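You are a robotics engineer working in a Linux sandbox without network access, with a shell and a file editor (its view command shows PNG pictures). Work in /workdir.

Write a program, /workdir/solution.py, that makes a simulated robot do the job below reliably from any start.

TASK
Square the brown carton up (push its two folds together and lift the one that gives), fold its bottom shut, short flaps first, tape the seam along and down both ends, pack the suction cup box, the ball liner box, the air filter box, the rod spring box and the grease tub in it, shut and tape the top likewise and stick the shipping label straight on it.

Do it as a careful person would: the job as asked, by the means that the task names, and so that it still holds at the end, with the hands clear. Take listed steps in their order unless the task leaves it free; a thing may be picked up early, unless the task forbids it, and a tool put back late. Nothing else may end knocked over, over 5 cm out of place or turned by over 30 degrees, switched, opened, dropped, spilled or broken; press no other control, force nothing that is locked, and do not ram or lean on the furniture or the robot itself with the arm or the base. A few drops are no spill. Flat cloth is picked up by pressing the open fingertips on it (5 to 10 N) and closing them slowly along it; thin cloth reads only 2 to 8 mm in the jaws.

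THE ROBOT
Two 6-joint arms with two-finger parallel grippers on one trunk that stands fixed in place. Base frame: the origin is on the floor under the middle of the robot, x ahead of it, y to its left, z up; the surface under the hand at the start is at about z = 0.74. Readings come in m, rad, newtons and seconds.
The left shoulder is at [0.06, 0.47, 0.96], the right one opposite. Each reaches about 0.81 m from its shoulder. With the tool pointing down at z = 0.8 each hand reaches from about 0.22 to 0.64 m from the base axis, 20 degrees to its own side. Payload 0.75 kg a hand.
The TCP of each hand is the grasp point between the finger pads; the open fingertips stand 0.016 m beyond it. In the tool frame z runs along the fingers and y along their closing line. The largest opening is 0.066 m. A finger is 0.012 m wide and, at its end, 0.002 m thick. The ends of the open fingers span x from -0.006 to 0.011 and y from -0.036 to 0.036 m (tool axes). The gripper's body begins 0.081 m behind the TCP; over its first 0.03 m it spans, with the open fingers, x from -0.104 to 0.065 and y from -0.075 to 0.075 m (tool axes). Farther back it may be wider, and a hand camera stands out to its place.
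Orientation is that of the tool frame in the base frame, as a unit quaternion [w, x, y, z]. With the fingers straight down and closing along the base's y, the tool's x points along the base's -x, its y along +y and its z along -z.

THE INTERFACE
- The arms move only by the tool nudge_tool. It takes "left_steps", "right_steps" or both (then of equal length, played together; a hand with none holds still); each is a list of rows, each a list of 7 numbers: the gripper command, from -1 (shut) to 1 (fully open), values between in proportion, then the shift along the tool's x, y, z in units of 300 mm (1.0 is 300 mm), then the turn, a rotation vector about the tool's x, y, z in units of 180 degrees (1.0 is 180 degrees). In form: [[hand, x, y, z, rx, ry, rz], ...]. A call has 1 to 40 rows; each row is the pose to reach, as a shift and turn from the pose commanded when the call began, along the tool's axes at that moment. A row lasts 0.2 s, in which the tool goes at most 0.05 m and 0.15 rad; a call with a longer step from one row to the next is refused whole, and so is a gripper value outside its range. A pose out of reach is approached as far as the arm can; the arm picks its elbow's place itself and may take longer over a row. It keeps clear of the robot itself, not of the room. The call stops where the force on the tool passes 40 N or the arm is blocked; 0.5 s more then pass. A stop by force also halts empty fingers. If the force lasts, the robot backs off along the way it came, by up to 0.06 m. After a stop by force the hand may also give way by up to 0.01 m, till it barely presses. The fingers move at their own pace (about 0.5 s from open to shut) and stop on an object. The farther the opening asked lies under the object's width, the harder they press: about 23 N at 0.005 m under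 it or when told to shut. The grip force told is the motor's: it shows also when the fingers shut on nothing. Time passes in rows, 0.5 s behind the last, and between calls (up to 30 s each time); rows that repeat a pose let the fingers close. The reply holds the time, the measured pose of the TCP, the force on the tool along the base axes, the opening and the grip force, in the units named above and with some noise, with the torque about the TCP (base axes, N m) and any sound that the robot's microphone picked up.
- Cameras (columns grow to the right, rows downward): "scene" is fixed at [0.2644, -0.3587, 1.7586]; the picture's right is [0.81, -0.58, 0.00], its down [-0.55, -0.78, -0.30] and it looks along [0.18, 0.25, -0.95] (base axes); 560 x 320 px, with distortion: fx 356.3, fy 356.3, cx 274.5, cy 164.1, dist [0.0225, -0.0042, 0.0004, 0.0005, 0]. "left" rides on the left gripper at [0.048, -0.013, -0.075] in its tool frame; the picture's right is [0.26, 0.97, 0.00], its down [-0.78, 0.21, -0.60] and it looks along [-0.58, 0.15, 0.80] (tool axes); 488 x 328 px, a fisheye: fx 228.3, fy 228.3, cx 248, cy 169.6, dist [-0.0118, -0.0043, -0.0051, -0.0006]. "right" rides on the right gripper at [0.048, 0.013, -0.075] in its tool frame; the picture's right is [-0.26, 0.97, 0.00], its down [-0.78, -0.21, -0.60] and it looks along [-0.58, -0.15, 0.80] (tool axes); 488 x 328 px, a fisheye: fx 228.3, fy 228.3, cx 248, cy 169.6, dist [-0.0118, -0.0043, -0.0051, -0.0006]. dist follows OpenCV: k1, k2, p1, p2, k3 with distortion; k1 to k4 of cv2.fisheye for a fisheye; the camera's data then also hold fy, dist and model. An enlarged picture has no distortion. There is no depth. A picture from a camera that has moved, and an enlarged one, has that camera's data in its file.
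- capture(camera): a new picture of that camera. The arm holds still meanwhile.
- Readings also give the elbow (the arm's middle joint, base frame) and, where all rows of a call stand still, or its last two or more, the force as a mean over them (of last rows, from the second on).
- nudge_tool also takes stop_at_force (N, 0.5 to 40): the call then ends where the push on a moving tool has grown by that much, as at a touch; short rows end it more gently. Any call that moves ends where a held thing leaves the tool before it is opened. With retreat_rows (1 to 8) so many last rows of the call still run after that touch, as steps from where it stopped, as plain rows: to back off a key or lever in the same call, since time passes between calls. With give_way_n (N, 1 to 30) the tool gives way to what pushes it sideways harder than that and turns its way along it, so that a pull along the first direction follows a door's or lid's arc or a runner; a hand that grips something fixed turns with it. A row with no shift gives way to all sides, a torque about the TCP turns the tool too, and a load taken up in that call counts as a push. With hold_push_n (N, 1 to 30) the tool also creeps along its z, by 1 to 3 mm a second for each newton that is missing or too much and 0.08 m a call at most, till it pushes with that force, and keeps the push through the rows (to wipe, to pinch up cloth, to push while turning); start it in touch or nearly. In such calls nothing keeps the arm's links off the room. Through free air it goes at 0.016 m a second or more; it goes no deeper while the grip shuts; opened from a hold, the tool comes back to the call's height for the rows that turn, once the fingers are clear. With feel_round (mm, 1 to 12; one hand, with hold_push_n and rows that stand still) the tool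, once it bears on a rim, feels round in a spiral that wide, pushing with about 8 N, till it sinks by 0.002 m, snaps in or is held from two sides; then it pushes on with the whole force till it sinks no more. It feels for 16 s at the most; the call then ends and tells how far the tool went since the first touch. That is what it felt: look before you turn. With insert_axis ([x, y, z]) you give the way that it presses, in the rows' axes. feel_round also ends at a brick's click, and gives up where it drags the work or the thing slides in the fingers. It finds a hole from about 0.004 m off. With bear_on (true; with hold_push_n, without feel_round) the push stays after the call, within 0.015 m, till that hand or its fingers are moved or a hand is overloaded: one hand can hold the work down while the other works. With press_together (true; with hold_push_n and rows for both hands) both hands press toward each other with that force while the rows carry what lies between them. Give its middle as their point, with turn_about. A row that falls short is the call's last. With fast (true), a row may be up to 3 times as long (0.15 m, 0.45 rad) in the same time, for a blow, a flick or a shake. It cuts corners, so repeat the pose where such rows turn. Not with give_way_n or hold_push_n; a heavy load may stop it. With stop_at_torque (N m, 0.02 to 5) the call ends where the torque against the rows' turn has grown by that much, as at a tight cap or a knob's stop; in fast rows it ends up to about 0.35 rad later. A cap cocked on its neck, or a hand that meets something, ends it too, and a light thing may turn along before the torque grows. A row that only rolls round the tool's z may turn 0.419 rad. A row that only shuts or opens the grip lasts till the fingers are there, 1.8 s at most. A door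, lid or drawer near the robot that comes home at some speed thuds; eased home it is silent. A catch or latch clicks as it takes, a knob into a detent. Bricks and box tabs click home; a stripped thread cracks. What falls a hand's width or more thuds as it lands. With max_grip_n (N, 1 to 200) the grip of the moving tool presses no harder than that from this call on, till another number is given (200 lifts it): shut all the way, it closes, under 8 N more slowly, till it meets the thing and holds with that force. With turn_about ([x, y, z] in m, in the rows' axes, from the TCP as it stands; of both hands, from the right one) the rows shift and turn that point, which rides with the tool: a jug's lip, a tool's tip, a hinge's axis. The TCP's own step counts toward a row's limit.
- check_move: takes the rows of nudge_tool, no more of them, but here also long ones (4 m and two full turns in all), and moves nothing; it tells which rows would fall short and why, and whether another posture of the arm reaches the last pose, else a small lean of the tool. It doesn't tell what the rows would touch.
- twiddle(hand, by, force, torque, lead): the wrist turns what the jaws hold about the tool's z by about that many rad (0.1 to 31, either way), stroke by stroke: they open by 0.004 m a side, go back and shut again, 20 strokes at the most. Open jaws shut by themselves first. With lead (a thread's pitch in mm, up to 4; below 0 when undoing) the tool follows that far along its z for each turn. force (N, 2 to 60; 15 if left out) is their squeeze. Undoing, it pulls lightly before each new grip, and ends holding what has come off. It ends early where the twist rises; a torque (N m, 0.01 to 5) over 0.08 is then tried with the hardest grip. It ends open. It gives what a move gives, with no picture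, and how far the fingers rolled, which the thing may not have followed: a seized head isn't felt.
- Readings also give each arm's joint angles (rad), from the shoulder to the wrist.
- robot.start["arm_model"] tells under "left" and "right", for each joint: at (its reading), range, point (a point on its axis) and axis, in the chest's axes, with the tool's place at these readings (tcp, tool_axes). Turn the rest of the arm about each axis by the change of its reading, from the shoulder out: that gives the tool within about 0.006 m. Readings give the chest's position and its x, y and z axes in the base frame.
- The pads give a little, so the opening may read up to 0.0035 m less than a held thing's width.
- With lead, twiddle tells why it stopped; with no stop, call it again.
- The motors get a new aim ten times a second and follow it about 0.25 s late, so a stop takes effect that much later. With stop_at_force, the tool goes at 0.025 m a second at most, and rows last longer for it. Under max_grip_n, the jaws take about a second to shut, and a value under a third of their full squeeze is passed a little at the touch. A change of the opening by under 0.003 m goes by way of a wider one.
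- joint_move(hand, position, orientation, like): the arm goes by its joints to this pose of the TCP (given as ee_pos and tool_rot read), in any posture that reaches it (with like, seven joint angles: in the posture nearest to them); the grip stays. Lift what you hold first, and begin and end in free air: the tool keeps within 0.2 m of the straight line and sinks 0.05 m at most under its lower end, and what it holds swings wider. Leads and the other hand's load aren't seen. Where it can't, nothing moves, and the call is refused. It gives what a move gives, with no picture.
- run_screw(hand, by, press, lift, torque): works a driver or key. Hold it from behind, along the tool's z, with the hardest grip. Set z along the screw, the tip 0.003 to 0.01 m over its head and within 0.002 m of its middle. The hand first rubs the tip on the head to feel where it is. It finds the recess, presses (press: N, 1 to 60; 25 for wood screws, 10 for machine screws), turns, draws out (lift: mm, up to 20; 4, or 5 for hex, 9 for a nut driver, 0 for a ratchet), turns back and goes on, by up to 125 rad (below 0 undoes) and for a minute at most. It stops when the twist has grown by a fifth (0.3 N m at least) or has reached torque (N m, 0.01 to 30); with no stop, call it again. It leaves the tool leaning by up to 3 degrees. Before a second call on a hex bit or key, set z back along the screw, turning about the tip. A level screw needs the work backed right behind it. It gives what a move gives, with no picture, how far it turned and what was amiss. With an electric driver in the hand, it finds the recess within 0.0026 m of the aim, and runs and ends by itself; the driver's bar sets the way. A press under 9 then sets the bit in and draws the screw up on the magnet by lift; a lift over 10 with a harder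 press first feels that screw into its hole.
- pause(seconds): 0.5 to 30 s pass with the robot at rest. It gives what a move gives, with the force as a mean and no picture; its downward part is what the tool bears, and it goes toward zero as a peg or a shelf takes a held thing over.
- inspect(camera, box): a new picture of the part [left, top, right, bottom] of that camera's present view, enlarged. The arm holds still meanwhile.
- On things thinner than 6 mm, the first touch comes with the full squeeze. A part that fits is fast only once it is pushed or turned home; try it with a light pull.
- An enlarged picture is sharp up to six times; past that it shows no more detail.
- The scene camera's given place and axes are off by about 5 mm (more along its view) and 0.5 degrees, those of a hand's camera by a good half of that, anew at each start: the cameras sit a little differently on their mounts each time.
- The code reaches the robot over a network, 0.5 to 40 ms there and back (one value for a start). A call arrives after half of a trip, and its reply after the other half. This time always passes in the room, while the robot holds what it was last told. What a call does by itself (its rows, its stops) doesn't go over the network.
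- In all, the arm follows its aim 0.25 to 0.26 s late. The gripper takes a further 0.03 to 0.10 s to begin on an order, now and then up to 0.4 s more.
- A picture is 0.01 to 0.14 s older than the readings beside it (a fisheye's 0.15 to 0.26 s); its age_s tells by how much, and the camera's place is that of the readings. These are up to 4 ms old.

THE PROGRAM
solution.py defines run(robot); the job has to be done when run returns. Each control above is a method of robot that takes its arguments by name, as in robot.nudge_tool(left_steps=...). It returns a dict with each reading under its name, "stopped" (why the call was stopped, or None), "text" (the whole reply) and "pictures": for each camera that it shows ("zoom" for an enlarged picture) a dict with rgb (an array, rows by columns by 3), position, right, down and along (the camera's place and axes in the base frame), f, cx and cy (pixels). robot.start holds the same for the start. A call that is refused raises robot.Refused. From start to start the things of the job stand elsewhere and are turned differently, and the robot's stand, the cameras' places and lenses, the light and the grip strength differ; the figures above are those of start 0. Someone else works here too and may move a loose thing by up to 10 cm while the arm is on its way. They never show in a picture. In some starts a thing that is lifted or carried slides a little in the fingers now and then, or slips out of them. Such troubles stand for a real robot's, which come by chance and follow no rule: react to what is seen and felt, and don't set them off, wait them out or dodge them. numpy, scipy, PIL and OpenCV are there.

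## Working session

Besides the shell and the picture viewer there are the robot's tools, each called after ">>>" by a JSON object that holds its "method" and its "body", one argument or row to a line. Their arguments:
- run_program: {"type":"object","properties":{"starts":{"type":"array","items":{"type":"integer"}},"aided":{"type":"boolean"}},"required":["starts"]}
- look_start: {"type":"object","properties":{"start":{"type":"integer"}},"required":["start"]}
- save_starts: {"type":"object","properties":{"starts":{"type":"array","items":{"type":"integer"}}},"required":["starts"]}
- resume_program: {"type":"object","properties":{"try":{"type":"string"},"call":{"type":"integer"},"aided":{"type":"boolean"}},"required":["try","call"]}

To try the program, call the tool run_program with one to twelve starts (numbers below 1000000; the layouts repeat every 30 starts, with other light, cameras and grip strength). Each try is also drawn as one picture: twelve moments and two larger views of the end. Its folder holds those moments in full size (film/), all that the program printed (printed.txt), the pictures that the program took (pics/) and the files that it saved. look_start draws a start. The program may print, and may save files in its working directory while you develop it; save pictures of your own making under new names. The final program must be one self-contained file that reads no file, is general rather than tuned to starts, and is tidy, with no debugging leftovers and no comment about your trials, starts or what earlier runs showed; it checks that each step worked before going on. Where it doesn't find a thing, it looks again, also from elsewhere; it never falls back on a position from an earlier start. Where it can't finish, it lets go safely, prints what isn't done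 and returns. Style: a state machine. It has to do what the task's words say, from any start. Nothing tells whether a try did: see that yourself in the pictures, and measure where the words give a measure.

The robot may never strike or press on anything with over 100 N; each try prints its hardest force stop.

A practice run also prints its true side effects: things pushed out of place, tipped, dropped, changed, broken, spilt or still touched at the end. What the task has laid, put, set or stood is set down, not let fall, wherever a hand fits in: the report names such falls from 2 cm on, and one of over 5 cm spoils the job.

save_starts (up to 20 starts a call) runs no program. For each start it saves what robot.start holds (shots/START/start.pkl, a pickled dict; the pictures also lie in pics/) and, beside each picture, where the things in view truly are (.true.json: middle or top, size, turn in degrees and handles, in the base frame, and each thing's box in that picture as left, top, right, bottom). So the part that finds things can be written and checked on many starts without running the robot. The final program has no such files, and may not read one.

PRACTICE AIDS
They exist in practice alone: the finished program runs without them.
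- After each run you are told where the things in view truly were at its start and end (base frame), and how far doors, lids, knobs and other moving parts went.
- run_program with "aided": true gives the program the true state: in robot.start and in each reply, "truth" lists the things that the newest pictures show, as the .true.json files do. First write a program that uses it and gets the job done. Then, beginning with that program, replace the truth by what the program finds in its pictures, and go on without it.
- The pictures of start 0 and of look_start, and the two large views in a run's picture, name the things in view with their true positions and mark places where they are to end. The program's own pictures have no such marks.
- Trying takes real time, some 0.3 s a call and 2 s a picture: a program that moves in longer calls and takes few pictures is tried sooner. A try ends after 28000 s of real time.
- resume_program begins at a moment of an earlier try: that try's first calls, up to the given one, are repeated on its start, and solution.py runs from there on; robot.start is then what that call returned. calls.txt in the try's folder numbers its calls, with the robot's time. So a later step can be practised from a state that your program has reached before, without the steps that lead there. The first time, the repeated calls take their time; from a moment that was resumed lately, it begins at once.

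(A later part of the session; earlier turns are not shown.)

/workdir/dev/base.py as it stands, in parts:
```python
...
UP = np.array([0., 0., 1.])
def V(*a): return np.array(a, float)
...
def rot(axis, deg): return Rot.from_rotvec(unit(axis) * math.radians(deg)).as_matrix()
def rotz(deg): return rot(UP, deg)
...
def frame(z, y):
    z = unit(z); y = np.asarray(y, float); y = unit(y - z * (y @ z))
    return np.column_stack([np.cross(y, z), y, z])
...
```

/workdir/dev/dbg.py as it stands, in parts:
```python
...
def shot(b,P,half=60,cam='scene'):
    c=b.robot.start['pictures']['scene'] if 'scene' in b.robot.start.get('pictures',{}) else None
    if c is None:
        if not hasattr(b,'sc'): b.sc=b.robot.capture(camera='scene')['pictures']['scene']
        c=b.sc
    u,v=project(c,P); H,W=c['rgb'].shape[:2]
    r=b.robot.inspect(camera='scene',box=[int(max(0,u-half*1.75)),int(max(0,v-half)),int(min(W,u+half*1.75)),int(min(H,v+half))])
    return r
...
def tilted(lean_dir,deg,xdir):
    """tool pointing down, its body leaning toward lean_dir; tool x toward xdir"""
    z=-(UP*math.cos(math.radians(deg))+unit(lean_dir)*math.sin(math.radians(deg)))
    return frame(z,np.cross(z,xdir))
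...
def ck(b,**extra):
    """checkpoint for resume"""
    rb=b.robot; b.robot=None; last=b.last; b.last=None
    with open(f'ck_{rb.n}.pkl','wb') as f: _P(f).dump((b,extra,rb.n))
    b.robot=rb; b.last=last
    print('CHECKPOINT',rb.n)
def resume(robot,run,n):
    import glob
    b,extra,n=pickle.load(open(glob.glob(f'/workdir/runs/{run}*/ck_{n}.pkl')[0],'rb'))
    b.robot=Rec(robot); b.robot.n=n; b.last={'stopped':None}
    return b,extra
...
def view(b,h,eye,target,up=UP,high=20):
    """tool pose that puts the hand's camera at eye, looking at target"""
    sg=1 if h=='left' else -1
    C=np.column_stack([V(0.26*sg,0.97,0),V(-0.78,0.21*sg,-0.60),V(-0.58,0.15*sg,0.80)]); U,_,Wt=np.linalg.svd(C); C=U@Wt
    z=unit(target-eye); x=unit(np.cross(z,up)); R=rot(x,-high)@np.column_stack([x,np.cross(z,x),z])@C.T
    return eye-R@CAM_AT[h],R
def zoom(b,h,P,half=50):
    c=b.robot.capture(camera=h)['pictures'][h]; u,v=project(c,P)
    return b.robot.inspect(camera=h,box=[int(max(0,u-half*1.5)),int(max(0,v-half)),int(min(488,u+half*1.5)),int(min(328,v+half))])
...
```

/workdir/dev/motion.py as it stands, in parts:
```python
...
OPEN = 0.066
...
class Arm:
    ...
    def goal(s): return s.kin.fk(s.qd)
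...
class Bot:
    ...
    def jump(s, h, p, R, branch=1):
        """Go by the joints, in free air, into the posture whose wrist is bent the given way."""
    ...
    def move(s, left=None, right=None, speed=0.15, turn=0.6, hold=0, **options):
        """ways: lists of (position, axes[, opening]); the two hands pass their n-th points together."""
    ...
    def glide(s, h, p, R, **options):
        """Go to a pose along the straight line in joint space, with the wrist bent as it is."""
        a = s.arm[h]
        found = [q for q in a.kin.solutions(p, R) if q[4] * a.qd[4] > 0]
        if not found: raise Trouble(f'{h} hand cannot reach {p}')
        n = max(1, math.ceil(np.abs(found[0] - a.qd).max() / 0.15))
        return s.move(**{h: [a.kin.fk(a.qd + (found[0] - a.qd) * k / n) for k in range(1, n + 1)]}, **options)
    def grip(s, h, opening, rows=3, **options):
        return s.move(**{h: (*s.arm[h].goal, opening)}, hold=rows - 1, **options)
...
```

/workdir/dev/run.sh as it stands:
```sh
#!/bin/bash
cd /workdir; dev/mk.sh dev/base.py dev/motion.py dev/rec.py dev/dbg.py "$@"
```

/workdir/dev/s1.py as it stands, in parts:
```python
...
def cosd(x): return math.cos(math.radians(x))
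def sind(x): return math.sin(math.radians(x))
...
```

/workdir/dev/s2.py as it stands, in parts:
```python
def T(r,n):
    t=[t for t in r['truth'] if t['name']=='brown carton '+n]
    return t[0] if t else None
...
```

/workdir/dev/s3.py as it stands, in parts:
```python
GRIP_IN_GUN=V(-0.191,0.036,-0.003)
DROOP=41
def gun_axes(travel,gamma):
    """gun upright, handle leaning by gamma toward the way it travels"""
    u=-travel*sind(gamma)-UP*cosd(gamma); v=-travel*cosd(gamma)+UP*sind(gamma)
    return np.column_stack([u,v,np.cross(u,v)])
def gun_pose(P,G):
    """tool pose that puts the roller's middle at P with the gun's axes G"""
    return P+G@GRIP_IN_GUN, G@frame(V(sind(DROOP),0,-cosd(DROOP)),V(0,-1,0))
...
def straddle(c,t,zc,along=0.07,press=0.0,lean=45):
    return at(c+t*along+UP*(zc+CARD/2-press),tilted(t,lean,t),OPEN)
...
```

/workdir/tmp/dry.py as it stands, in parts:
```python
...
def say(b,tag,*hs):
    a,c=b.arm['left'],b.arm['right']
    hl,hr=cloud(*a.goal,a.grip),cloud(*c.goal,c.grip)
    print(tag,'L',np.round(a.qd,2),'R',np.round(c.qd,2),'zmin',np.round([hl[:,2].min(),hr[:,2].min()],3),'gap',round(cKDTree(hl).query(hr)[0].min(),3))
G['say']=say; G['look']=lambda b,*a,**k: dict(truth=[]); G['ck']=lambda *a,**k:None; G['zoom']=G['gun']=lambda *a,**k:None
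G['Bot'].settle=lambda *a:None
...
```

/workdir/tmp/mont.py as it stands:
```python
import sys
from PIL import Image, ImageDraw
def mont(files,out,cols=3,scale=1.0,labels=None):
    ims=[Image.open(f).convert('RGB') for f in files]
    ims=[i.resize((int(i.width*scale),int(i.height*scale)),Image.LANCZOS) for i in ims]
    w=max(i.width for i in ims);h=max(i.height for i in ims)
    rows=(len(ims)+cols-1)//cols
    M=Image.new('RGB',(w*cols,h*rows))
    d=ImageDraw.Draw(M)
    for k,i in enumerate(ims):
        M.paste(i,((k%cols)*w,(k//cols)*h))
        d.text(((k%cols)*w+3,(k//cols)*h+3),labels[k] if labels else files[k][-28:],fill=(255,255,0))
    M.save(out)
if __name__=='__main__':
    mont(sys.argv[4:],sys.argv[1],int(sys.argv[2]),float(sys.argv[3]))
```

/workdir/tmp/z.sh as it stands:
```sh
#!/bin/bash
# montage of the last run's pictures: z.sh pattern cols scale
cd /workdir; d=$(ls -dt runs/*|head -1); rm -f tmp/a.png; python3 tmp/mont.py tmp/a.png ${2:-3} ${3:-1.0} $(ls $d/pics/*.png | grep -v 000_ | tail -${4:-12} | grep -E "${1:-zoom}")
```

View /workdir/tmp/a.png

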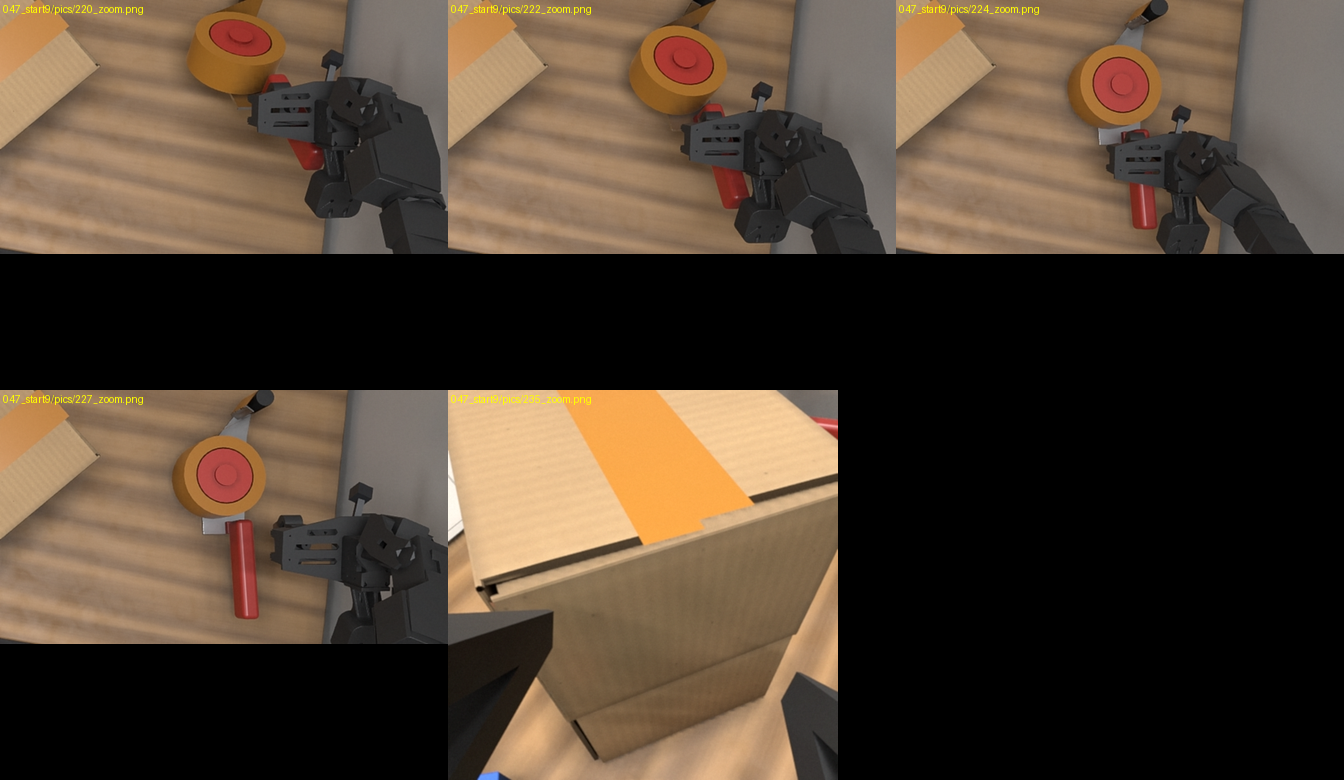

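```bash
cd /workdir; cat > dev/e13.py <<'E'
def run(robot):
    b,x=resume(robot,'047',181)
    c,t=x['c'],x['t']; zc=0.924; m=np.cross(t,UP)
    b.move(left=(V(0.3,0.2,1.05),b.arm['left'].goal[1],OPEN))
    P=c-t*0.1185+UP*(zc-0.03)
    b.jump('right',V(0.4,-0.40,1.0),tilted(V(-1,0,0),0,V(-1,0,0))); b.grip('right',OPEN)
    b.jump('right',*view(b,'right',P-t*0.06-m*0.14+UP*0.12,P))
    zoom(b,'right',P,60)
E
dev/run.sh dev/s1.py dev/s2.py dev/s3.py dev/e13.py; python3 tmp/dry.py
```

```text
built
```

>>> {"method": "resume_program", "body": {
  "try": "047_start9",
  "call": 181,
  "aided": true
}}

```text
start 9: the program ran to its end; ended at 250 s after 7 calls; force stops 0; side effects: none; picture: runs/048_start9/film.png
truly, at the start (base frame, m): suction cup box middle [0.324, 0.103, 0.76], turned -176.0 degrees; brown carton inside top [0.365, -0.095, 0.823], turned -90.0 degrees; ball liner box middle [0.295, 0.19, 0.755], turned -90.0 degrees; air filter box middle [0.44, 0.096, 0.76], turned 127.0 degrees; rod spring box middle [0.471, 0.218, 0.754], turned 67.0 degrees; grease tub middle [0.386, 0.185, 0.759], turned -86.0 degrees; shipping label middle [0.59, 0.14, 0.815], turned -90.0 degrees; brown carton front bottom flap middle [0.319, -0.095, 0.742], turned to 0.0 degrees (shut 90.0, open 0.0); brown carton left bottom flap middle [0.323, -0.06, 0.748], turned to 0.0 degrees (shut 90.0, open 0.0); brown carton back bottom flap middle [0.319, -0.255, 0.751], turned to 0.0 degrees (shut 90.0, open 0.0); brown carton left wall middle [0.41, -0.06, 0.748], turned to 2.0 degrees (shut 90.0, open 0.0); brown carton back wall middle [0.41, -0.255, 0.751], turned to 178.0 degrees (shut 90.0, open 0.0); brown carton left top flap middle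 [0.497, -0.06, 0.748], turned to 0.0 degrees (shut 90.0, open 0.0); brown carton front top flap middle [0.501, -0.095, 0.742], turned to 0.0 degrees (shut 90.0, open 0.0); brown carton back top flap middle [0.501, -0.255, 0.751], turned to 0.0 degrees (shut 90.0, open 0.0); folded teal t-shirt middle [0.386, 0.41, 0.791], turned -90.0 degrees
truly, at the end (base frame, m): brown carton middle [0.368, -0.185, 0.871], turned -41.0 degrees; suction cup box middle [0.324, 0.103, 0.76], turned -176.0 degrees; brown carton inside top [0.421, -0.124, 0.916], turned -41.0 degrees; ball liner box middle [0.295, 0.19, 0.755], turned -90.0 degrees; air filter box middle [0.44, 0.096, 0.76], turned 127.0 degrees; rod spring box middle [0.471, 0.218, 0.754], turned 67.0 degrees; grease tub middle [0.386, 0.185, 0.759], turned -86.0 degrees; shipping label middle [0.59, 0.14, 0.815], turned -90.0 degrees; brown carton right wall middle [0.507, -0.198, 0.871], turned to 91.9 degrees (shut 90.0, open 0.0); brown carton right bottom flap middle [0.476, -0.173, 0.918], turned to 89.8 degrees (shut 90.0, open 0.0); brown carton front bottom flap middle [0.394, -0.155, 0.922], turned to 90.1 degrees (shut 90.0, open 0.0); brown carton right top flap middle [0.507, -0.198, 0.784], turned to 0.0 degrees (shut 90.0, open 0.0); brown carton back bottom flap middle [0.444, -0.089, 0.922], turned to 90.1 degrees (shut 90.0, open 0.0); brown carton front top flap middle [0.368, -0.185, 0.78], turned to 1.2 degrees (shut 90.0, open 0.0); red tape gun middle [0.449, -0.472, 0.769], turned 10.0 degrees; brown carton back wall middle [0.471, -0.058, 0.871], turned to 88.1 degrees (shut 90.0, open 0.0)
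truly, parts that move: brown carton front bottom flap turns from 90 (shut) to 0 (open) degrees: 0 at the start, 0 to 90.1 on the way, 90.1 at the end; brown carton left bottom flap turns from 90 (shut) to 0 (open) degrees: 0 at the start, 0 to 89.8 on the way, 89.8 at the end; brown carton back bottom flap turns from 90 (shut) to 0 (open) degrees: 0 at the start, 0 to 90.1 on the way, 90.1 at the end; brown carton left wall turns from 90 (shut) to 0 (open) degrees: 2 at the start, 2 to 91.9 on the way, 91.9 at the end; brown carton back wall turns from 90 (shut) to 0 (open) degrees: 178 at the start, 88.1 to 178 on the way, 88.1 at the end; brown carton left top flap turns from 90 (shut) to 0 (open) degrees: 0 at the start, 0 to 0 on the way, -0 at the end; brown carton front top flap turns from 90 (shut) to 0 (open) degrees: 0 at the start, 0 to 1.2 on the way, 1.2 at the end; brown carton back top flap turns from 90 (shut) to 0 (open) degrees: 0 at the start, 0 to 0.1 on the way, 0.1 at the end
```

```bash
cd /workdir; tmp/z.sh . 2 1.2 2
```

```text
(no output)
```

View /workdir/tmp/a.png

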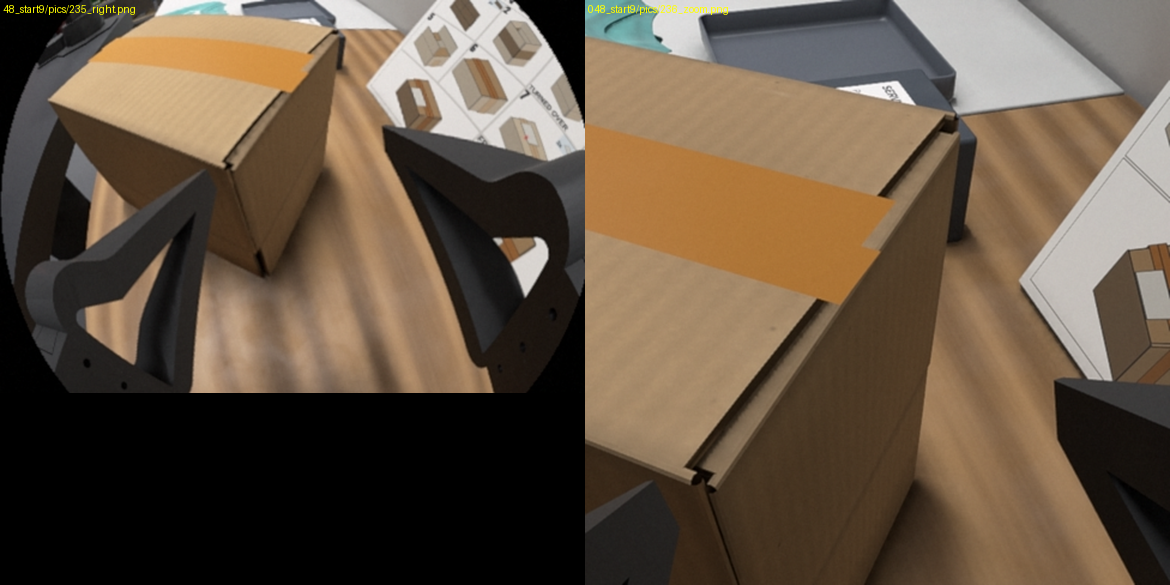

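```bash
cd /workdir; cut -c1-230 runs/042_start9/printed.txt; cut -c1-230 runs/044_start9/printed.txt; ls runs/042_start9/pics | grep png | tr '\n' ' '; python3 tmp/mont.py tmp/a.png 3 0.8 $(ls runs/042_start9/pics/*.png | head -6)
```

```text
#118 wall r p [ 0.511 -0.198  1.075] err [ 4.7 -7.5 -2.9] [-0.3  0.1 -0.9] F [ 9.  3. -3.] w 0.0217 
   carton [0.406, -0.111, 0.916] -40.0 [] roller [-128.   -3.  -43.] gun in tool [ 0.039 -0.017  0.031] -38.0 90 [0.868, 1.189] T [-0.13 -0.04  0.04]
#120 up r p [ 0.51  -0.197  1.11 ] err [ 4.3 -6.3 -5.8] [-0.8 -0.  -0.8] F [ 2. -1. -8.] w 0.0217 
   carton [0.406, -0.111, 0.916] -40.0 [] roller [-128.   -4.   -8.] gun in tool [ 0.039 -0.016  0.03 ] -41.0 90 [0.903, 1.224] T [ 0.03 -0.22  0.02]
#122 edge r p [ 0.502 -0.192  1.123] err [ 6.3 -9.5 -0. ] [-0.4 -0.6 -1.1] F [ 8.  1. -2.] w 0.0217 
   carton [0.406, -0.111, 0.916] -40.0 [] roller [-122.   -3.    4.] gun in tool [ 0.039 -0.017  0.031] -36.0 91 [0.914, 1.238] T [-0.19 -0.16  0.13]
#124 top r p [ 0.437 -0.134  1.13 ] err [ 1.9 -2.7  7.1] [ 0.9 -0.6 -0.6] F [6. 3. 3.] w 0.0217 
   carton [0.406, -0.111, 0.916] -40.0 [] roller [-43.   3.  11.] gun in tool [ 0.039 -0.018  0.03 ] -36.0 91 [0.921, 1.248] T [-0.08  0.2   0.03]
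CHECKPOINT 126
   carton [0.406, -0.111, 0.916] -40.0 [] roller [-43.   3.  11.] gun in tool [ 0.04  -0.018  0.03 ] -36.0 91 [0.921, 1.248] T [-0.06  0.13  0.03]
#132 hold l p [ 0.432 -0.049  0.942] err [ 3.7 -4.  26. ] [-2.7 -1.   0.6] F [ 1. -1. 12.] w 0.0 
#132 hold r p [ 0.436 -0.134  1.13 ] err [ 1.1 -2.6  7.3] [ 1.  -0.7 -0.7] F [3. 2. 1.] w 0.0217 
   carton [0.406, -0.111, 0.916] -40.0 [] roller [-42.   3.  12.] gun in tool [ 0.04  -0.017  0.03 ] -36.0 91 [0.921, 1.248] T [ 0.05  0.02 -0.02]
CHECKPOINT 134
#135 top2 r p [ 0.335 -0.049  1.12 ] err [ 1.8 -3.   6.2] [ 1.1 -0.6 -0.2] F [-2. -6. -1.] w 0.0217 
   carton [0.406, -0.111, 0.916] -40.0 [] roller [38.  3. 10.] gun in tool [ 0.041 -0.019  0.03 ] -38.0 91 [0.919, 1.249] T [-0.06  0.04  0.06]
#138 top3 r p [0.238 0.036 1.092] err [ 2.7 -0.8  4.8] [0.8 0.  0.1] F [-0. -8. -2.] w 0.0217 
   carton [0.406, -0.111, 0.916] -40.0 [] roller [112.   3.   8.] gun in tool [ 0.041 -0.019  0.03 ] -39.0 91 [0.918, 1.221] T [-0.04  0.01  0.07]
CHECKPOINT 140
#141 out r p [0.195 0.068 1.084] err [-0.7 -0.8  0.5] [ 1.3  1.2 -0.1] F [ 1. -8. -6.] w 0.0217 
   carton [0.406, -0.111, 0.916] -40.0 [] roller [158.  -1.   6.] gun in tool [ 0.042 -0.019  0.03 ] -40.0 90 [0.915, 1.213] T [0.26 0.36 0.03]
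#143 edge r p [0.19  0.074 1.042] err [ 0.3 -0.2  1.3] [ 1.4  1.2 -0.1] F [ 0. -0. -2.] w 0.0217 
   carton [0.406, -0.111, 0.916] -40.0 [] roller [156.   1. -28.] gun in tool [ 0.042 -0.019  0.03 ] -40.0 90 [0.881, 1.169] T [ 0.18  0.3  -0.05]
#145 down r p [0.203 0.061 1.006] err [-5.5  2.2 -4.2] [0.8 1.3 0.3] F [-3. 10. -6.] w 0.0217 
   carton [0.406, -0.111, 0.916] -40.0 [] roller [136.  -2. -63.] gun in tool [ 0.042 -0.019  0.03 ] -40.0 90 [0.846, 1.133] T [ 0.18  0.38 -0.06]
#147 press r p [0.203 0.058 1.002] err [-10.2   3.   -3.8] [1.2 1.4 0.6] F [-3. 10. -5.] w 0.0218 
   carton [0.406, -0.111, 0.916] -40.0 [] roller [135.  -3. -68.] gun in tool [ 0.041 -0.018  0.03 ] -39.0 90 [0.84, 1.129] T [ 0.25  0.48 -0.09]
CHECKPOINT 148
#149 cut42 r p [0.228 0.039 1.028] err [-8.4  4.  -1.9] [1.  0.7 0.6] F [-2.  9. -5.] w 0.0218 
   carton [0.406, -0.111, 0.916] -40.0 [] roller [135.  -1. -64.] gun in tool [ 0.042 -0.018  0.031] -39.0 90 [0.843, 1.159] T [0.21 0.19 0.04]
#151 cut34 r p [0.241 0.027 1.044] err [-13.6   6.8   1. ] [1.4 1.  1.4] F [-3.  9. -4.] w 0.0218 
   carton [0.406, -0.111, 0.916] -40.0 [] roller [143.  -0. -61.] gun in tool [ 0.041 -0.018  0.03 ] -38.0 91 [0.846, 1.174] T [ 0.24  0.23 -0.02]
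#153 cut26 r p [0.256 0.013 1.057] err [-18.3  10.1   5.3] [2.1 0.8 2.1] F [-4.  9.  0.] w 0.0219 
   carton [0.406, -0.112, 0.916] -40.0 [] roller [150.   1. -56.] gun in tool [ 0.044 -0.017  0.029] -35.0 91 [0.85, 1.183] T [ 0.29  0.38 -0.12]
#155 off r p [0.246 0.024 1.044] err [-3.5 -0.1  1.9] [1.4 1.1 0.2] F [-1. -6. -4.] w 0.022 
   carton [0.406, -0.112, 0.916] -40.0 [] roller [151.  -1. -65.] gun in tool [ 0.043 -0.018  0.029] -39.0 90 [0.842, 1.172] T [0.23 0.31 0.07]
#157 off2 r p [0.217 0.051 1.05 ] err [ 1.2 -1.8 -1.1] [ 0.6  0.9 -0.3] F [ 0. -8. -5.] w 0.022 
   carton [0.406, -0.112, 0.916] -40.0 [] roller [172.  -2. -53.] gun in tool [ 0.043 -0.018  0.029] -41.0 90 [0.854, 1.18] T [0.2  0.27 0.03]
153_left.png 155_zoom.png 157_zoom.png 159_zoom.png 162_zoom.png 163_left.png 165_zoom.png 170_zoom.png 171_left.png 174_zoom.png 175_left.png 177_zoom.png 178_left.png 
```

View /workdir/tmp/a.png

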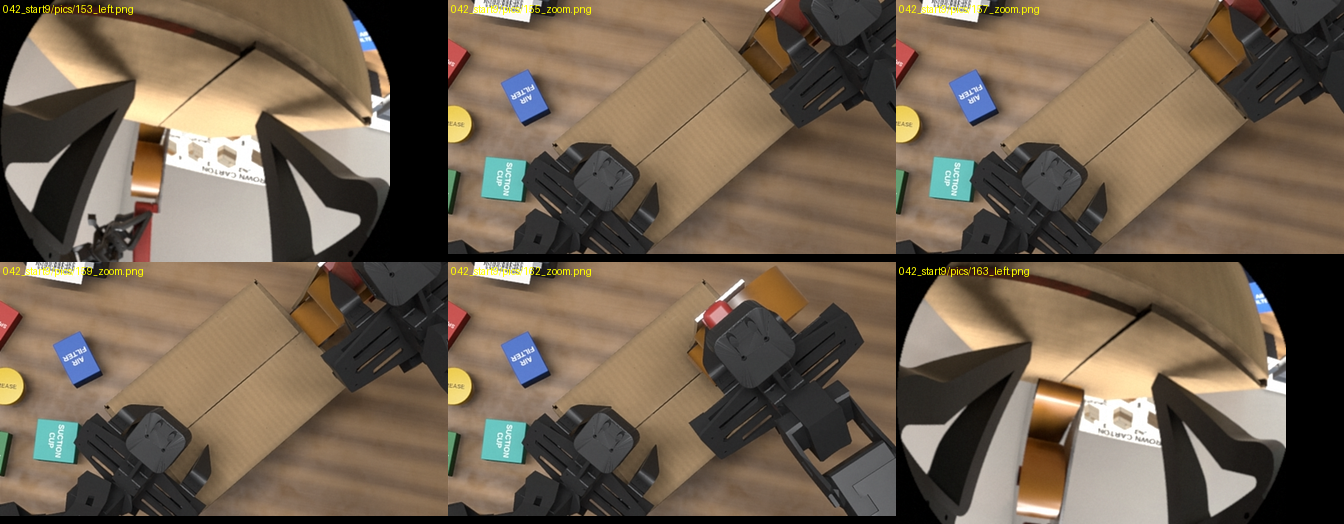

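```bash
cd /workdir; ls runs/045_start9/pics | grep png | tr '\n' ' '; python3 - <<'E'
import glob,json
fs=sorted(glob.glob('runs/045_start9/pics/*zoom.png'))
print(fs)
E
python3 tmp/mont.py tmp/a.png 3 0.9 $(ls runs/045_start9/pics/*zoom.png | awk 'NR==1||NR%2==1')
```

```text
189_zoom.png 193_left.png 194_zoom.png 196_zoom.png 197_left.png 198_zoom.png 200_zoom.png 201_left.png 202_zoom.png 204_zoom.png 205_left.png 206_zoom.png 208_zoom.png 209_left.png 210_zoom.png 212_zoom.png 213_left.png 214_zoom.png ['runs/045_start9/pics/189_zoom.png', 'runs/045_start9/pics/194_zoom.png', 'runs/045_start9/pics/196_zoom.png', 'runs/045_start9/pics/198_zoom.png', 'runs/045_start9/pics/200_zoom.png', 'runs/045_start9/pics/202_zoom.png', 'runs/045_start9/pics/204_zoom.png', 'runs/045_start9/pics/206_zoom.png', 'runs/045_start9/pics/208_zoom.png', 'runs/045_start9/pics/210_zoom.png', 'runs/045_start9/pics/212_zoom.png', 'runs/045_start9/pics/214_zoom.png']
```

View /workdir/tmp/a.png

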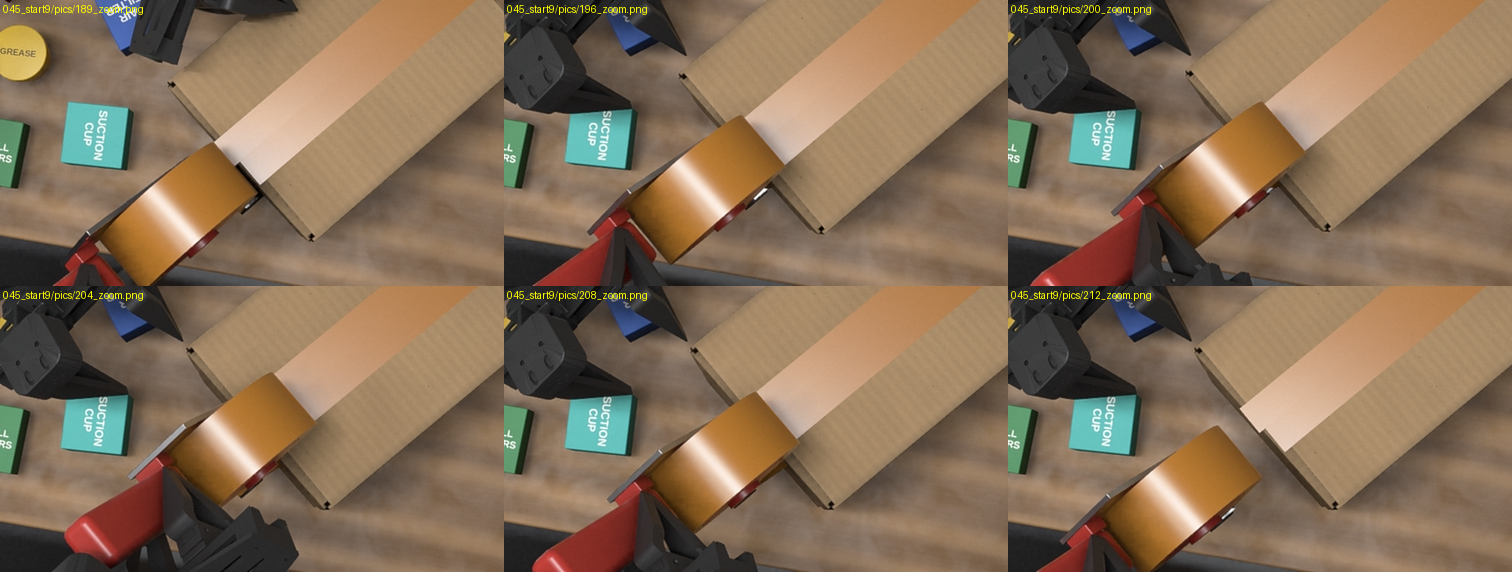

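```bash
cd /workdir; python3 tmp/mont.py tmp/a.png 3 0.95 runs/045_start9/pics/{194,198,202,206,210,214}_zoom.png
```

```text
(no output)
```

View /workdir/tmp/a.png

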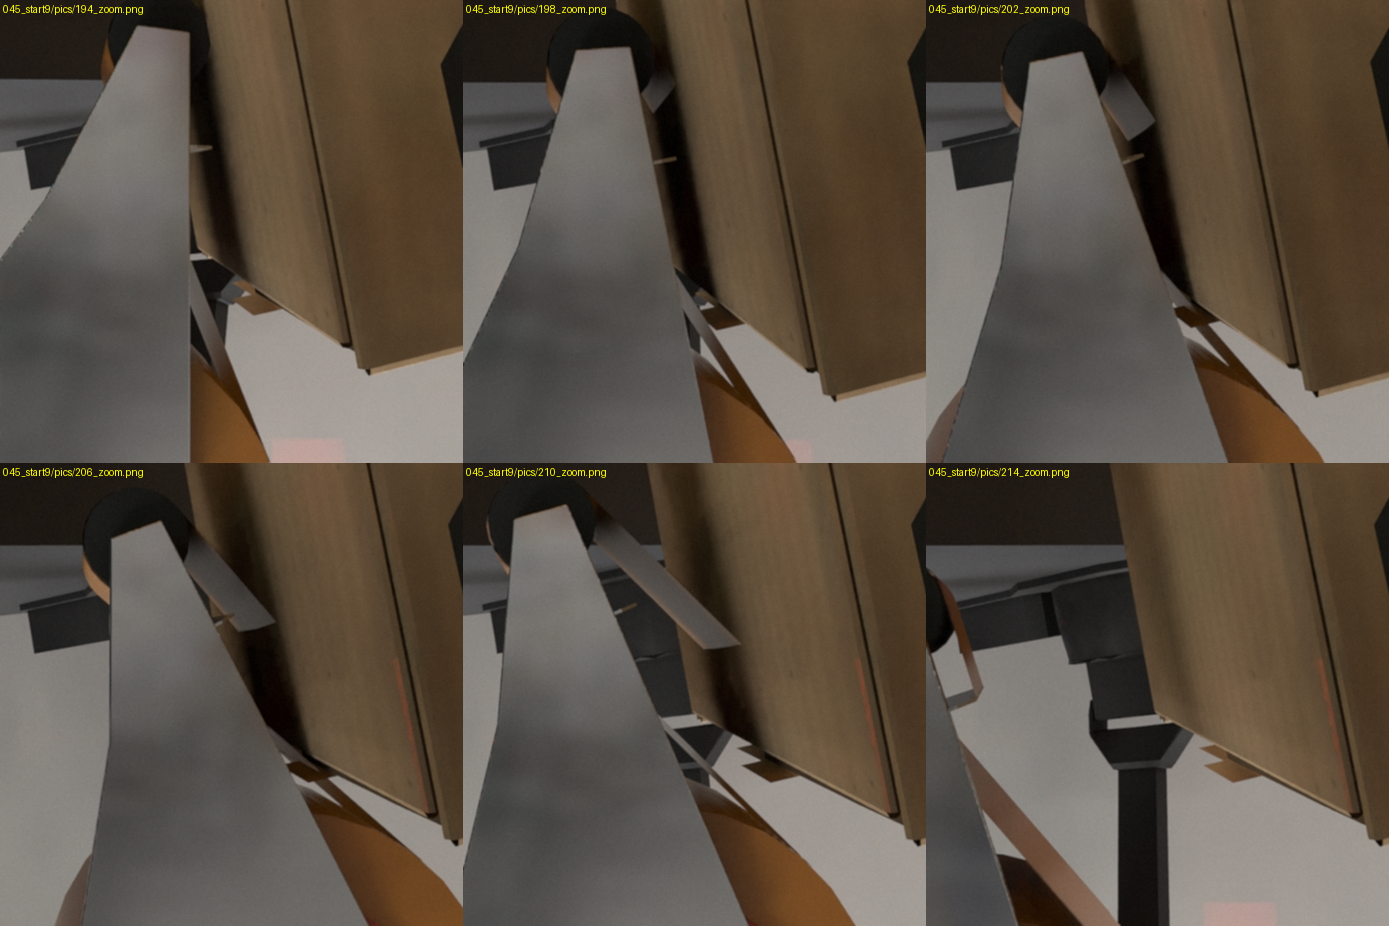

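```bash
cd /workdir; cat > dev/gunx.py <<'E'
def gunsay(b,c,t,zc,tag,half=60,P=None,pic=True):
    say(b,tag,'right')
    p,R=b.arm['right'].pose
    m=np.cross(t,UP); G=R@frame(V(sind(DROOP),0,-cosd(DROOP)),V(0,-1,0)).T; r=p-G@GRIP_IN_GUN-c
    print('     roller',np.round(V(r@t,r@m,r[2]-zc)*1000),'T',b.arm['right'].torque,end=' ')
    if pic:
        x=shot(b,c+UP*0.93 if P is None else P,half)
        for k in x['truth']:
            if k['name']=='brown carton inside': print('carton',k['top'],k['yaw'],end=' ')
            if 'gun' in k['name']: print('gun in tool',np.round(R.T@(V(*k['centre'])-p),3),k['yaw'],k['tilt'],end=' ')
    print([l for l in b.last['text'].split('\n') if 'sound' in l or 'hear' in l])
def gun_back(b):
    G=V(0.434,-0.486,0.769); u=rotz(10)@V(1,0,0); v=np.cross(UP,u)
    RC=G+u*0.034+v*0.0077
    R=tilted(-u,10,u); p=RC-u*0.08-v*0.027; p[2]=0.769
    b.glide('right',V(0.42,-0.46,1.10),rotz(40)@tilted(-u,0,u))
    F=RC+u*0.118-v*0.027; F[2]=0.743
    def arc(a): return (F+rot(v,a)@(p-F),rotz(max(0,a-40)/2)@tilted(-u,10,u))
    b.move(right=arc(50)); b.move(right=[arc(k) for k in (45,40,30,20,10,5,0)],speed=0.06,hold=1)
    b.grip('right',0.05); b.move(right=(p+UP*0.15,R))
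def see_far(b,c,t,zc):
    m=np.cross(t,UP); P=c-t*0.1185+UP*(zc-0.03)
    b.jump('right',V(0.4,-0.40,1.0),tilted(V(-1,0,0),0,V(-1,0,0))); b.grip('right',OPEN)
    b.jump('right',*view(b,'right',P-t*0.07-m*0.14+UP*0.12,P))
    zoom(b,'right',P,70)
def see_near(b,c,t,zc):
    m=np.cross(t,UP); P=c+t*0.1185+UP*(zc-0.03)
    p,R=b.arm['left'].goal
    b.move(left=(p+UP*0.1,R,OPEN))
    b.jump('left',*view(b,'left',P+t*0.12+m*0.05+UP*0.12,P))
    zoom(b,'left',P,70)
E
cat > dev/e14.py <<'E'
def run(robot):
    b,x=resume(robot,'044',148)
    c,t=x['c']+x['t']*0.003,x['t']; zc=0.924; m=np.cross(t,UP)
    def roller(al,z,g,y=0): return gun_pose(c+t*al+m*y+UP*(zc+z),gun_axes(t,g))
    E,r=0.1185,0.0123
    def go(tag,keys,speed=0.04,**k):
        b.move(right=[roller(*x) for x in keys],speed=speed,turn=0.4,hold=1); gunsay(b,c,t,zc,tag,**k)
    go('off',[(E+0.06,-0.05,50),(E+0.06,0.06,40),(-0.08,0.06,10,-0.05)],speed=0.1,pic=False)
    go('top',[(-0.08,0.02,10,-0.05),(-0.08,r-0.008,10,-0.05),(-0.04,r-0.008,10,-0.05),(-0.03,r-0.002,10,-0.05),(0.0,r-0.002,10,-0.05),(0.01,r-0.012,10,-0.05),(0.05,r-0.012,10,-0.05)])
    go('lift',[(0.07,0.03,10,-0.05)])
    go('lift2',[(0.09,0.06,10,-0.05)])
    go('away',[(0.0,0.12,10,-0.05),(-0.18,0.08,8,-0.05)],speed=0.1)
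    p,R=b.arm['left'].goal; b.move(left=(p+UP*0.08,R,OPEN))
    b.jump('left',*straddle(c,t,zc,0.05,-0.05)[:2]); b.move(left=straddle(c,t,zc,0.05,-0.01)); b.move(left=straddle(c,t,zc,0.05,0.03),speed=0.03,hold=1); say(b,'hold','left')
    ck(b,c=c,t=t)
    for y,g,d in ((-0.052,8,0.03),(0,-30,0.03),(0.052,-30,0.012)):
        go('beside',[(-0.18,0.03,g,y),(-0.16,-0.05,g,y)],speed=0.1,pic=False)
        go('wall',[(-E-r+d,-0.05,g,y)],pic=False)
        go('up',[(-E-r+d,-0.012,g,y)],pic=False)
        go('back',[(-E-r-0.03,-0.012,g,y)])
        go('away',[(-E-r-0.05,0.10,g,y)],speed=0.1,pic=False)
    go('up',[(-0.17,0.08,10)],pic=False)
    gun_back(b); see_far(b,c,t,zc)
E
dev/run.sh dev/s1.py dev/s2.py dev/s3.py dev/gunx.py dev/e14.py; sed -i "s/G\['zoom'\]=G\['gun'\]=/G['gunsay']=lambda b,c,t,zc,tag,**k:say(b,tag); G['zoom']=G['gun']=/" tmp/dry.py; python3 tmp/dry.py
```

```text
built
off L [ 0.73  0.76  1.16  1.06  0.92 -1.57] R [ 0.58 -0.14  1.57  0.15  0.85 -0.42] zmin [0.901 1.162] gap 0.181
top L [ 0.73  0.76  1.16  1.06  0.92 -1.57] R [ 1.   -0.19  1.82 -0.34  0.69  0.22] zmin [0.901 1.102] gap 0.105
lift L [ 0.73  0.76  1.16  1.06  0.92 -1.57] R [ 1.07 -0.18  1.71 -0.37  0.81  0.26] zmin [0.901 1.132] gap 0.122
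lift2 L [ 0.73  0.76  1.16  1.06  0.92 -1.57] R [ 1.13 -0.15  1.59 -0.39  0.92  0.29] zmin [0.901 1.162] gap 0.145
away L [ 0.73  0.76  1.16  1.06  0.92 -1.57] R [ 0.28  0.03  1.3   0.41  1.04 -0.72] zmin [0.901 1.181] gap 0.26
hold L [ 1.17  0.59  1.41 -0.7   0.52  0.98] R [ 0.28  0.03  1.3   0.41  1.04 -0.72] zmin [0.893 1.181] gap 0.241
beside L [ 1.17  0.59  1.41 -0.7   0.52  0.98] R [ 0.32 -0.01  1.8   0.57  0.62 -0.95] zmin [0.893 1.051] gap 0.157
wall L [ 1.17  0.59  1.41 -0.7   0.52  0.98] R [ 0.48 -0.1   1.89  0.41  0.54 -0.72] zmin [0.893 1.051] gap 0.114
up L [ 1.17  0.59  1.41 -0.7   0.52  0.98] R [ 0.48 -0.12  1.79  0.34  0.66 -0.64] zmin [0.893 1.089] gap 0.136
back L [ 1.17  0.59  1.41 -0.7   0.52  0.98] R [ 0.32 -0.03  1.69  0.49  0.73 -0.86] zmin [0.893 1.089] gap 0.175
away L [ 1.17  0.59  1.41 -0.7   0.52  0.98] R [ 0.27  0.05  1.21  0.4   1.11 -0.7 ] zmin [0.893 1.201] gap 0.255
beside L [ 1.17  0.59  1.41 -0.7   0.52  0.98] R [ 0.04  0.61  1.08  0.97  1.23 -0.83] zmin [0.893 1.006] gap 0.285
wall L [ 1.17  0.59  1.41 -0.7   0.52  0.98] R [ 0.13  0.45  1.35  1.01  1.1  -0.88] zmin [0.893 1.006] gap 0.227
up L [ 1.17  0.59  1.41 -0.7   0.52  0.98] R [ 0.13  0.43  1.26  0.96  1.16 -0.78] zmin [0.893 1.044] gap 0.235
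back L [ 1.17  0.59  1.41 -0.7   0.52  0.98] R [ 0.04  0.6   0.97  0.94  1.3  -0.73] zmin [0.893 1.044] gap 0.292Traceback (most recent call last):
  File "/workdir/tmp/dry.py", line 24, in <module>
    G['run'](Fake())
    ~~~~~~~~^^^^^^^^
  File "solution.py", line 509, in run
    go('away',[(-E-r-0.05,0.10,g,y)],speed=0.1,pic=False)
    ~~^^^^^^^^^^^^^^^^^^^^^^^^^^^^^^^^^^^^^^^^^^^^^^^^^^^
  File "solution.py", line 495, in go
    b.move(right=[roller(*x) for x in keys],speed=speed,turn=0.4,hold=1); gunsay(b,c,t,zc,tag,**k)
    ~~~~~~^^^^^^^^^^^^^^^^^^^^^^^^^^^^^^^^^^^^^^^^^^^^^^^^^^^^^^^^^^^^^^
  File "solution.py", line 203, in move
    a.stick = kept; raise Trouble(f'{h} hand cannot reach {p}, {q2}')
                    ^^^^^^^^^^^^^^^^^^^^^^^^^^^^^^^^^^^^^^^^^^^^^^^^^
<run_path>.Trouble: right hand cannot reach [ 0.6361 -0.3001  1.1341], None
```

```bash
cd /workdir; sed -i "s/go('away',\[(-E-r-0.05,0.10,g,y)\]/go('away',[(-E-r-0.05,0.11,10,y)]/; s/(-0.18,0.03,g,y),(-0.16,-0.05,g,y)/(-0.17,0.02,g+10,y),(-0.16,-0.05,g,y)/; s/-30,0.03),(0.052,-30/-28,0.03),(0.052,-28/" dev/e14.py; dev/run.sh dev/s1.py dev/s2.py dev/s3.py dev/gunx.py dev/e14.py; python3 tmp/dry.py | tail -8
```

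```text
built
back L [ 1.17  0.59  1.41 -0.7   0.52  0.98] R [ 0.05  0.57  1.    0.92  1.28 -0.74] zmin [0.893 1.048] gap 0.286
away L [ 1.17  0.59  1.41 -0.7   0.52  0.98] R [ 0.37  0.22  0.95  0.29  1.15 -0.58] zmin [0.893 1.212] gap 0.241
beside L [ 1.17  0.59  1.41 -0.7   0.52  0.98] R [ 0.12  0.76  0.8   0.9   1.23 -0.68] zmin [0.893 1.01 ] gap 0.275
wall L [ 1.17  0.59  1.41 -0.7   0.52  0.98] R [ 0.18  0.62  1.04  0.93  1.12 -0.74] zmin [0.893 1.01 ] gap 0.234
up L [ 1.17  0.59  1.41 -0.7   0.52  0.98] R [ 0.18  0.62  0.93  0.88  1.19 -0.63] zmin [0.893 1.048] gap 0.242
back L [ 1.17  0.59  1.41 -0.7   0.52  0.98] R [ 0.12  0.78  0.63  0.87  1.32 -0.57] zmin [0.893 1.048] gap 0.283
away L [ 1.17  0.59  1.41 -0.7   0.52  0.98] R [ 0.43  0.47  0.55  0.23  1.28 -0.49] zmin [0.893 1.212] gap 0.238
up L [ 1.17  0.59  1.41 -0.7   0.52  0.98] R [ 0.4   0.15  1.15  0.29  1.02 -0.6 ] zmin [0.893 1.182] gap 0.213
```

>>> {"method": "resume_program", "body": {
  "try": "044_start9",
  "call": 148,
  "aided": true
}}

```text
start 9: the program ran to its end; ended at 294 s after 44 calls; force stops 0; side effects: kit carton back bottom is still touched; kit carton front bottom is still touched; picture: runs/049_start9/film.png
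truly, at the start (base frame, m): suction cup box middle [0.324, 0.103, 0.76], turned -176.0 degrees; brown carton inside top [0.365, -0.095, 0.823], turned -90.0 degrees; ball liner box middle [0.295, 0.19, 0.755], turned -90.0 degrees; air filter box middle [0.44, 0.096, 0.76], turned 127.0 degrees; rod spring box middle [0.471, 0.218, 0.754], turned 67.0 degrees; grease tub middle [0.386, 0.185, 0.759], turned -86.0 degrees; shipping label middle [0.59, 0.14, 0.815], turned -90.0 degrees; brown carton front bottom flap middle [0.319, -0.095, 0.742], turned to 0.0 degrees (shut 90.0, open 0.0); brown carton left bottom flap middle [0.323, -0.06, 0.748], turned to 0.0 degrees (shut 90.0, open 0.0); brown carton back bottom flap middle [0.319, -0.255, 0.751], turned to 0.0 degrees (shut 90.0, open 0.0); brown carton left wall middle [0.41, -0.06, 0.748], turned to 2.0 degrees (shut 90.0, open 0.0); brown carton back wall middle [0.41, -0.255, 0.751], turned to 178.0 degrees (shut 90.0, open 0.0); brown carton left top flap middle [0.497, -0.06, 0.748], turned to 0.0 degrees (shut 90.0, open 0.0); brown carton front top flap middle [0.501, -0.095, 0.742], turned to 0.0 degrees (shut 90.0, open 0.0); brown carton back top flap middle [0.501, -0.255, 0.751], turned to 0.0 degrees (shut 90.0, open 0.0); folded teal t-shirt middle [0.386, 0.41, 0.791], turned -90.0 degrees
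truly, at the end (base frame, m): brown carton middle [0.353, -0.175, 0.871], turned -40.0 degrees; suction cup box middle [0.324, 0.103, 0.76], turned -176.0 degrees; brown carton inside top [0.406, -0.112, 0.916], turned -40.0 degrees; ball liner box middle [0.295, 0.19, 0.755], turned -90.0 degrees; air filter box middle [0.44, 0.096, 0.76], turned 127.0 degrees; rod spring box middle [0.471, 0.218, 0.754], turned 67.0 degrees; grease tub middle [0.386, 0.185, 0.759], turned -86.0 degrees; shipping label middle [0.59, 0.14, 0.815], turned -90.0 degrees; brown carton back bottom flap middle [0.428, -0.077, 0.922], turned to 90.3 degrees (shut 90.0, open 0.0); brown carton front bottom flap middle [0.38, -0.143, 0.922], turned to 89.9 degrees (shut 90.0, open 0.0); brown carton back wall middle [0.455, -0.046, 0.871], turned to 88.1 degrees (shut 90.0, open 0.0); brown carton right wall middle [0.494, -0.185, 0.871], turned to 91.9 degrees (shut 90.0, open 0.0); brown carton right bottom flap middle [0.461, -0.16, 0.918], turned to 90.0 degrees (shut 90.0, open 0.0); brown carton back top flap middle [0.455, -0.046, 0.78], turned to 0.1 degrees (shut 90.0, open 0.0); brown carton right top flap middle [0.493, -0.186, 0.784], turned to 0.0 degrees (shut 90.0, open 0.0); brown carton front top flap middle [0.354, -0.174, 0.78], turned to 1.1 degrees (shut 90.0, open 0.0)
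truly, parts that move: brown carton front bottom flap turns from 90 (shut) to 0 (open) degrees: 0 at the start, 0 to 90.2 on the way, 89.9 at the end; brown carton left bottom flap turns from 90 (shut) to 0 (open) degrees: 0 at the start, 0 to 90 on the way, 90 at the end; brown carton back bottom flap turns from 90 (shut) to 0 (open) degrees: 0 at the start, 0 to 90.3 on the way, 90.3 at the end; brown carton left wall turns from 90 (shut) to 0 (open) degrees: 2 at the start, 2 to 91.9 on the way, 91.9 at the end; brown carton back wall turns from 90 (shut) to 0 (open) degrees: 178 at the start, 88.1 to 178 on the way, 88.1 at the end; brown carton left top flap turns from 90 (shut) to 0 (open) degrees: 0 at the start, 0 to 0 on the way, -0 at the end; brown carton front top flap turns from 90 (shut) to 0 (open) degrees: 0 at the start, 0 to 1.1 on the way, 1.1 at the end; brown carton back top flap turns from 90 (shut) to 0 (open) degrees: 0 at the start, 0 to 0.2 on the way, 0.1 at the end
0.48  0.14] []
#165 up r p [ 0.464 -0.231  1.102] err [  7.5 -13.5  -3.7] [-1.2 -0.9 -1.1] F [ 4. -3. -8.] w 0.0222 
     roller [-120.  -59.  -16.] T [-0.33 -0.6   0.05] []
#166 back r p [ 0.5   -0.257  1.103] err [-1.9 -1.  -3.3] [-0.1  0.5 -0.3] F [-7. -0. -7.] w 0.0217 
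     roller [-159.  -55.  -15.] T [ 0.13 -0.01 -0.08] carton [0.406, -0.112, 0.916] -40.0 gun in tool [ 0.039 -0.017  0.033] -29.0 92 []
#168 away r p [ 0.511 -0.265  1.226] err [-1.1 -0.9 -2.2] [ 0.2  0.5 -0.4] F [-5. -0. -8.] w 0.0217 
     roller [-179.  -54.  108.] T [ 0.14 -0.04  0.02] []
#169 beside r p [ 0.621 -0.289  1.027] err [-0.6 -1.7  1.7] [-1.  -0.5 -0.2] F [-2.  1. -2.] w 0.0217 
     roller [-163.   -2.  -50.] T [-0.14 -0.09  0.03] []
#170 wall r p [ 0.586 -0.27   1.022] err [ 10.2 -20.7  -4.2] [-1.7 -0.9 -1.8] F [13. -4. -4.] w 0.0219 
     roller [-127.   -7.  -58.] T [-0.52 -0.43  0.07] []
#171 up r p [ 0.585 -0.268  1.057] err [  9.3 -18.4  -7.1] [-1.6 -0.7 -1.7] F [ 4. -3. -9.] w 0.0221 
     roller [-124.   -7.  -22.] T [-0.38 -0.68 -0.04] ['heard: rip']
#172 back r p [ 0.621 -0.289  1.064] err [-0.8 -0.5  0.2] [-0.6 -0.2 -0.2] F [-11.   0.  -6.] w 0.0219 
     roller [-162.   -1.  -13.] T [ 0.06 -0.16 -0.02] carton [0.406, -0.112, 0.916] -40.0 gun in tool [ 0.039 -0.017  0.034] 135.0 92 []
#174 away r p [ 0.547 -0.226  1.224] err [ 1.5 -1.7 -4.3] [-0.   0.8 -0.7] F [ 1.  0. -7.] w 0.0217 
     roller [-181.   -2.  106.] T [ 0.14 -0.02  0.  ] ['heard: snap']
#175 beside r p [ 0.654 -0.249  1.028] err [-0.2 -1.5  2.3] [-0.9 -0.6 -0.3] F [ 1.  2. -2.] w 0.0217 
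     roller [-164.   51.  -50.] T [-0.14 -0.04  0.01] []
#176 wall r p [ 0.627 -0.23   1.019] err [ 3.9 -9.  -7.1] [-1.2 -0.2 -0.9] F [13.  2. -4.] w 0.0217 
     roller [-130.   47.  -59.] T [-0.22 -0.14  0.  ] []
#177 up r p [ 0.627 -0.23   1.056] err [ 4.3 -8.7 -7.7] [-1.2 -0.1 -0.9] F [ 5.  1. -7.] w 0.0217 
     roller [-130.   48.  -21.] T [-0.19 -0.43 -0.02] []
#178 back r p [ 0.654 -0.249  1.064] err [-1.  -0.9  0.3] [-0.6 -0.1 -0.4] F [-15.  -2.  -8.] w 0.0217 
     roller [-162.   50.  -13.] T [ 0.06 -0.13 -0.02] carton [0.406, -0.112, 0.916] -40.0 gun in tool [ 0.039 -0.016  0.034] 135.0 92 []
#180 away r p [ 0.58  -0.187  1.226] err [ 1.1 -1.9 -2.5] [ 0.2  0.4 -0.7] F [-2. -1. -8.] w 0.0217 
     roller [-181.   51.  108.] T [0.11 0.02 0.03] []
#181 up r p [ 0.538 -0.218  1.194] err [ 0.3 -0.9 -4.8] [ 0.3  0.6 -0.5] F [ 6.  2. -1.] w 0.0217 
     roller [-169.   -1.   75.] T [ 0.21  0.07 -0.04] []
```

```bash
cd /workdir; tmp/z.sh zoom 3 0.9 10
```

```text
(no output)
```

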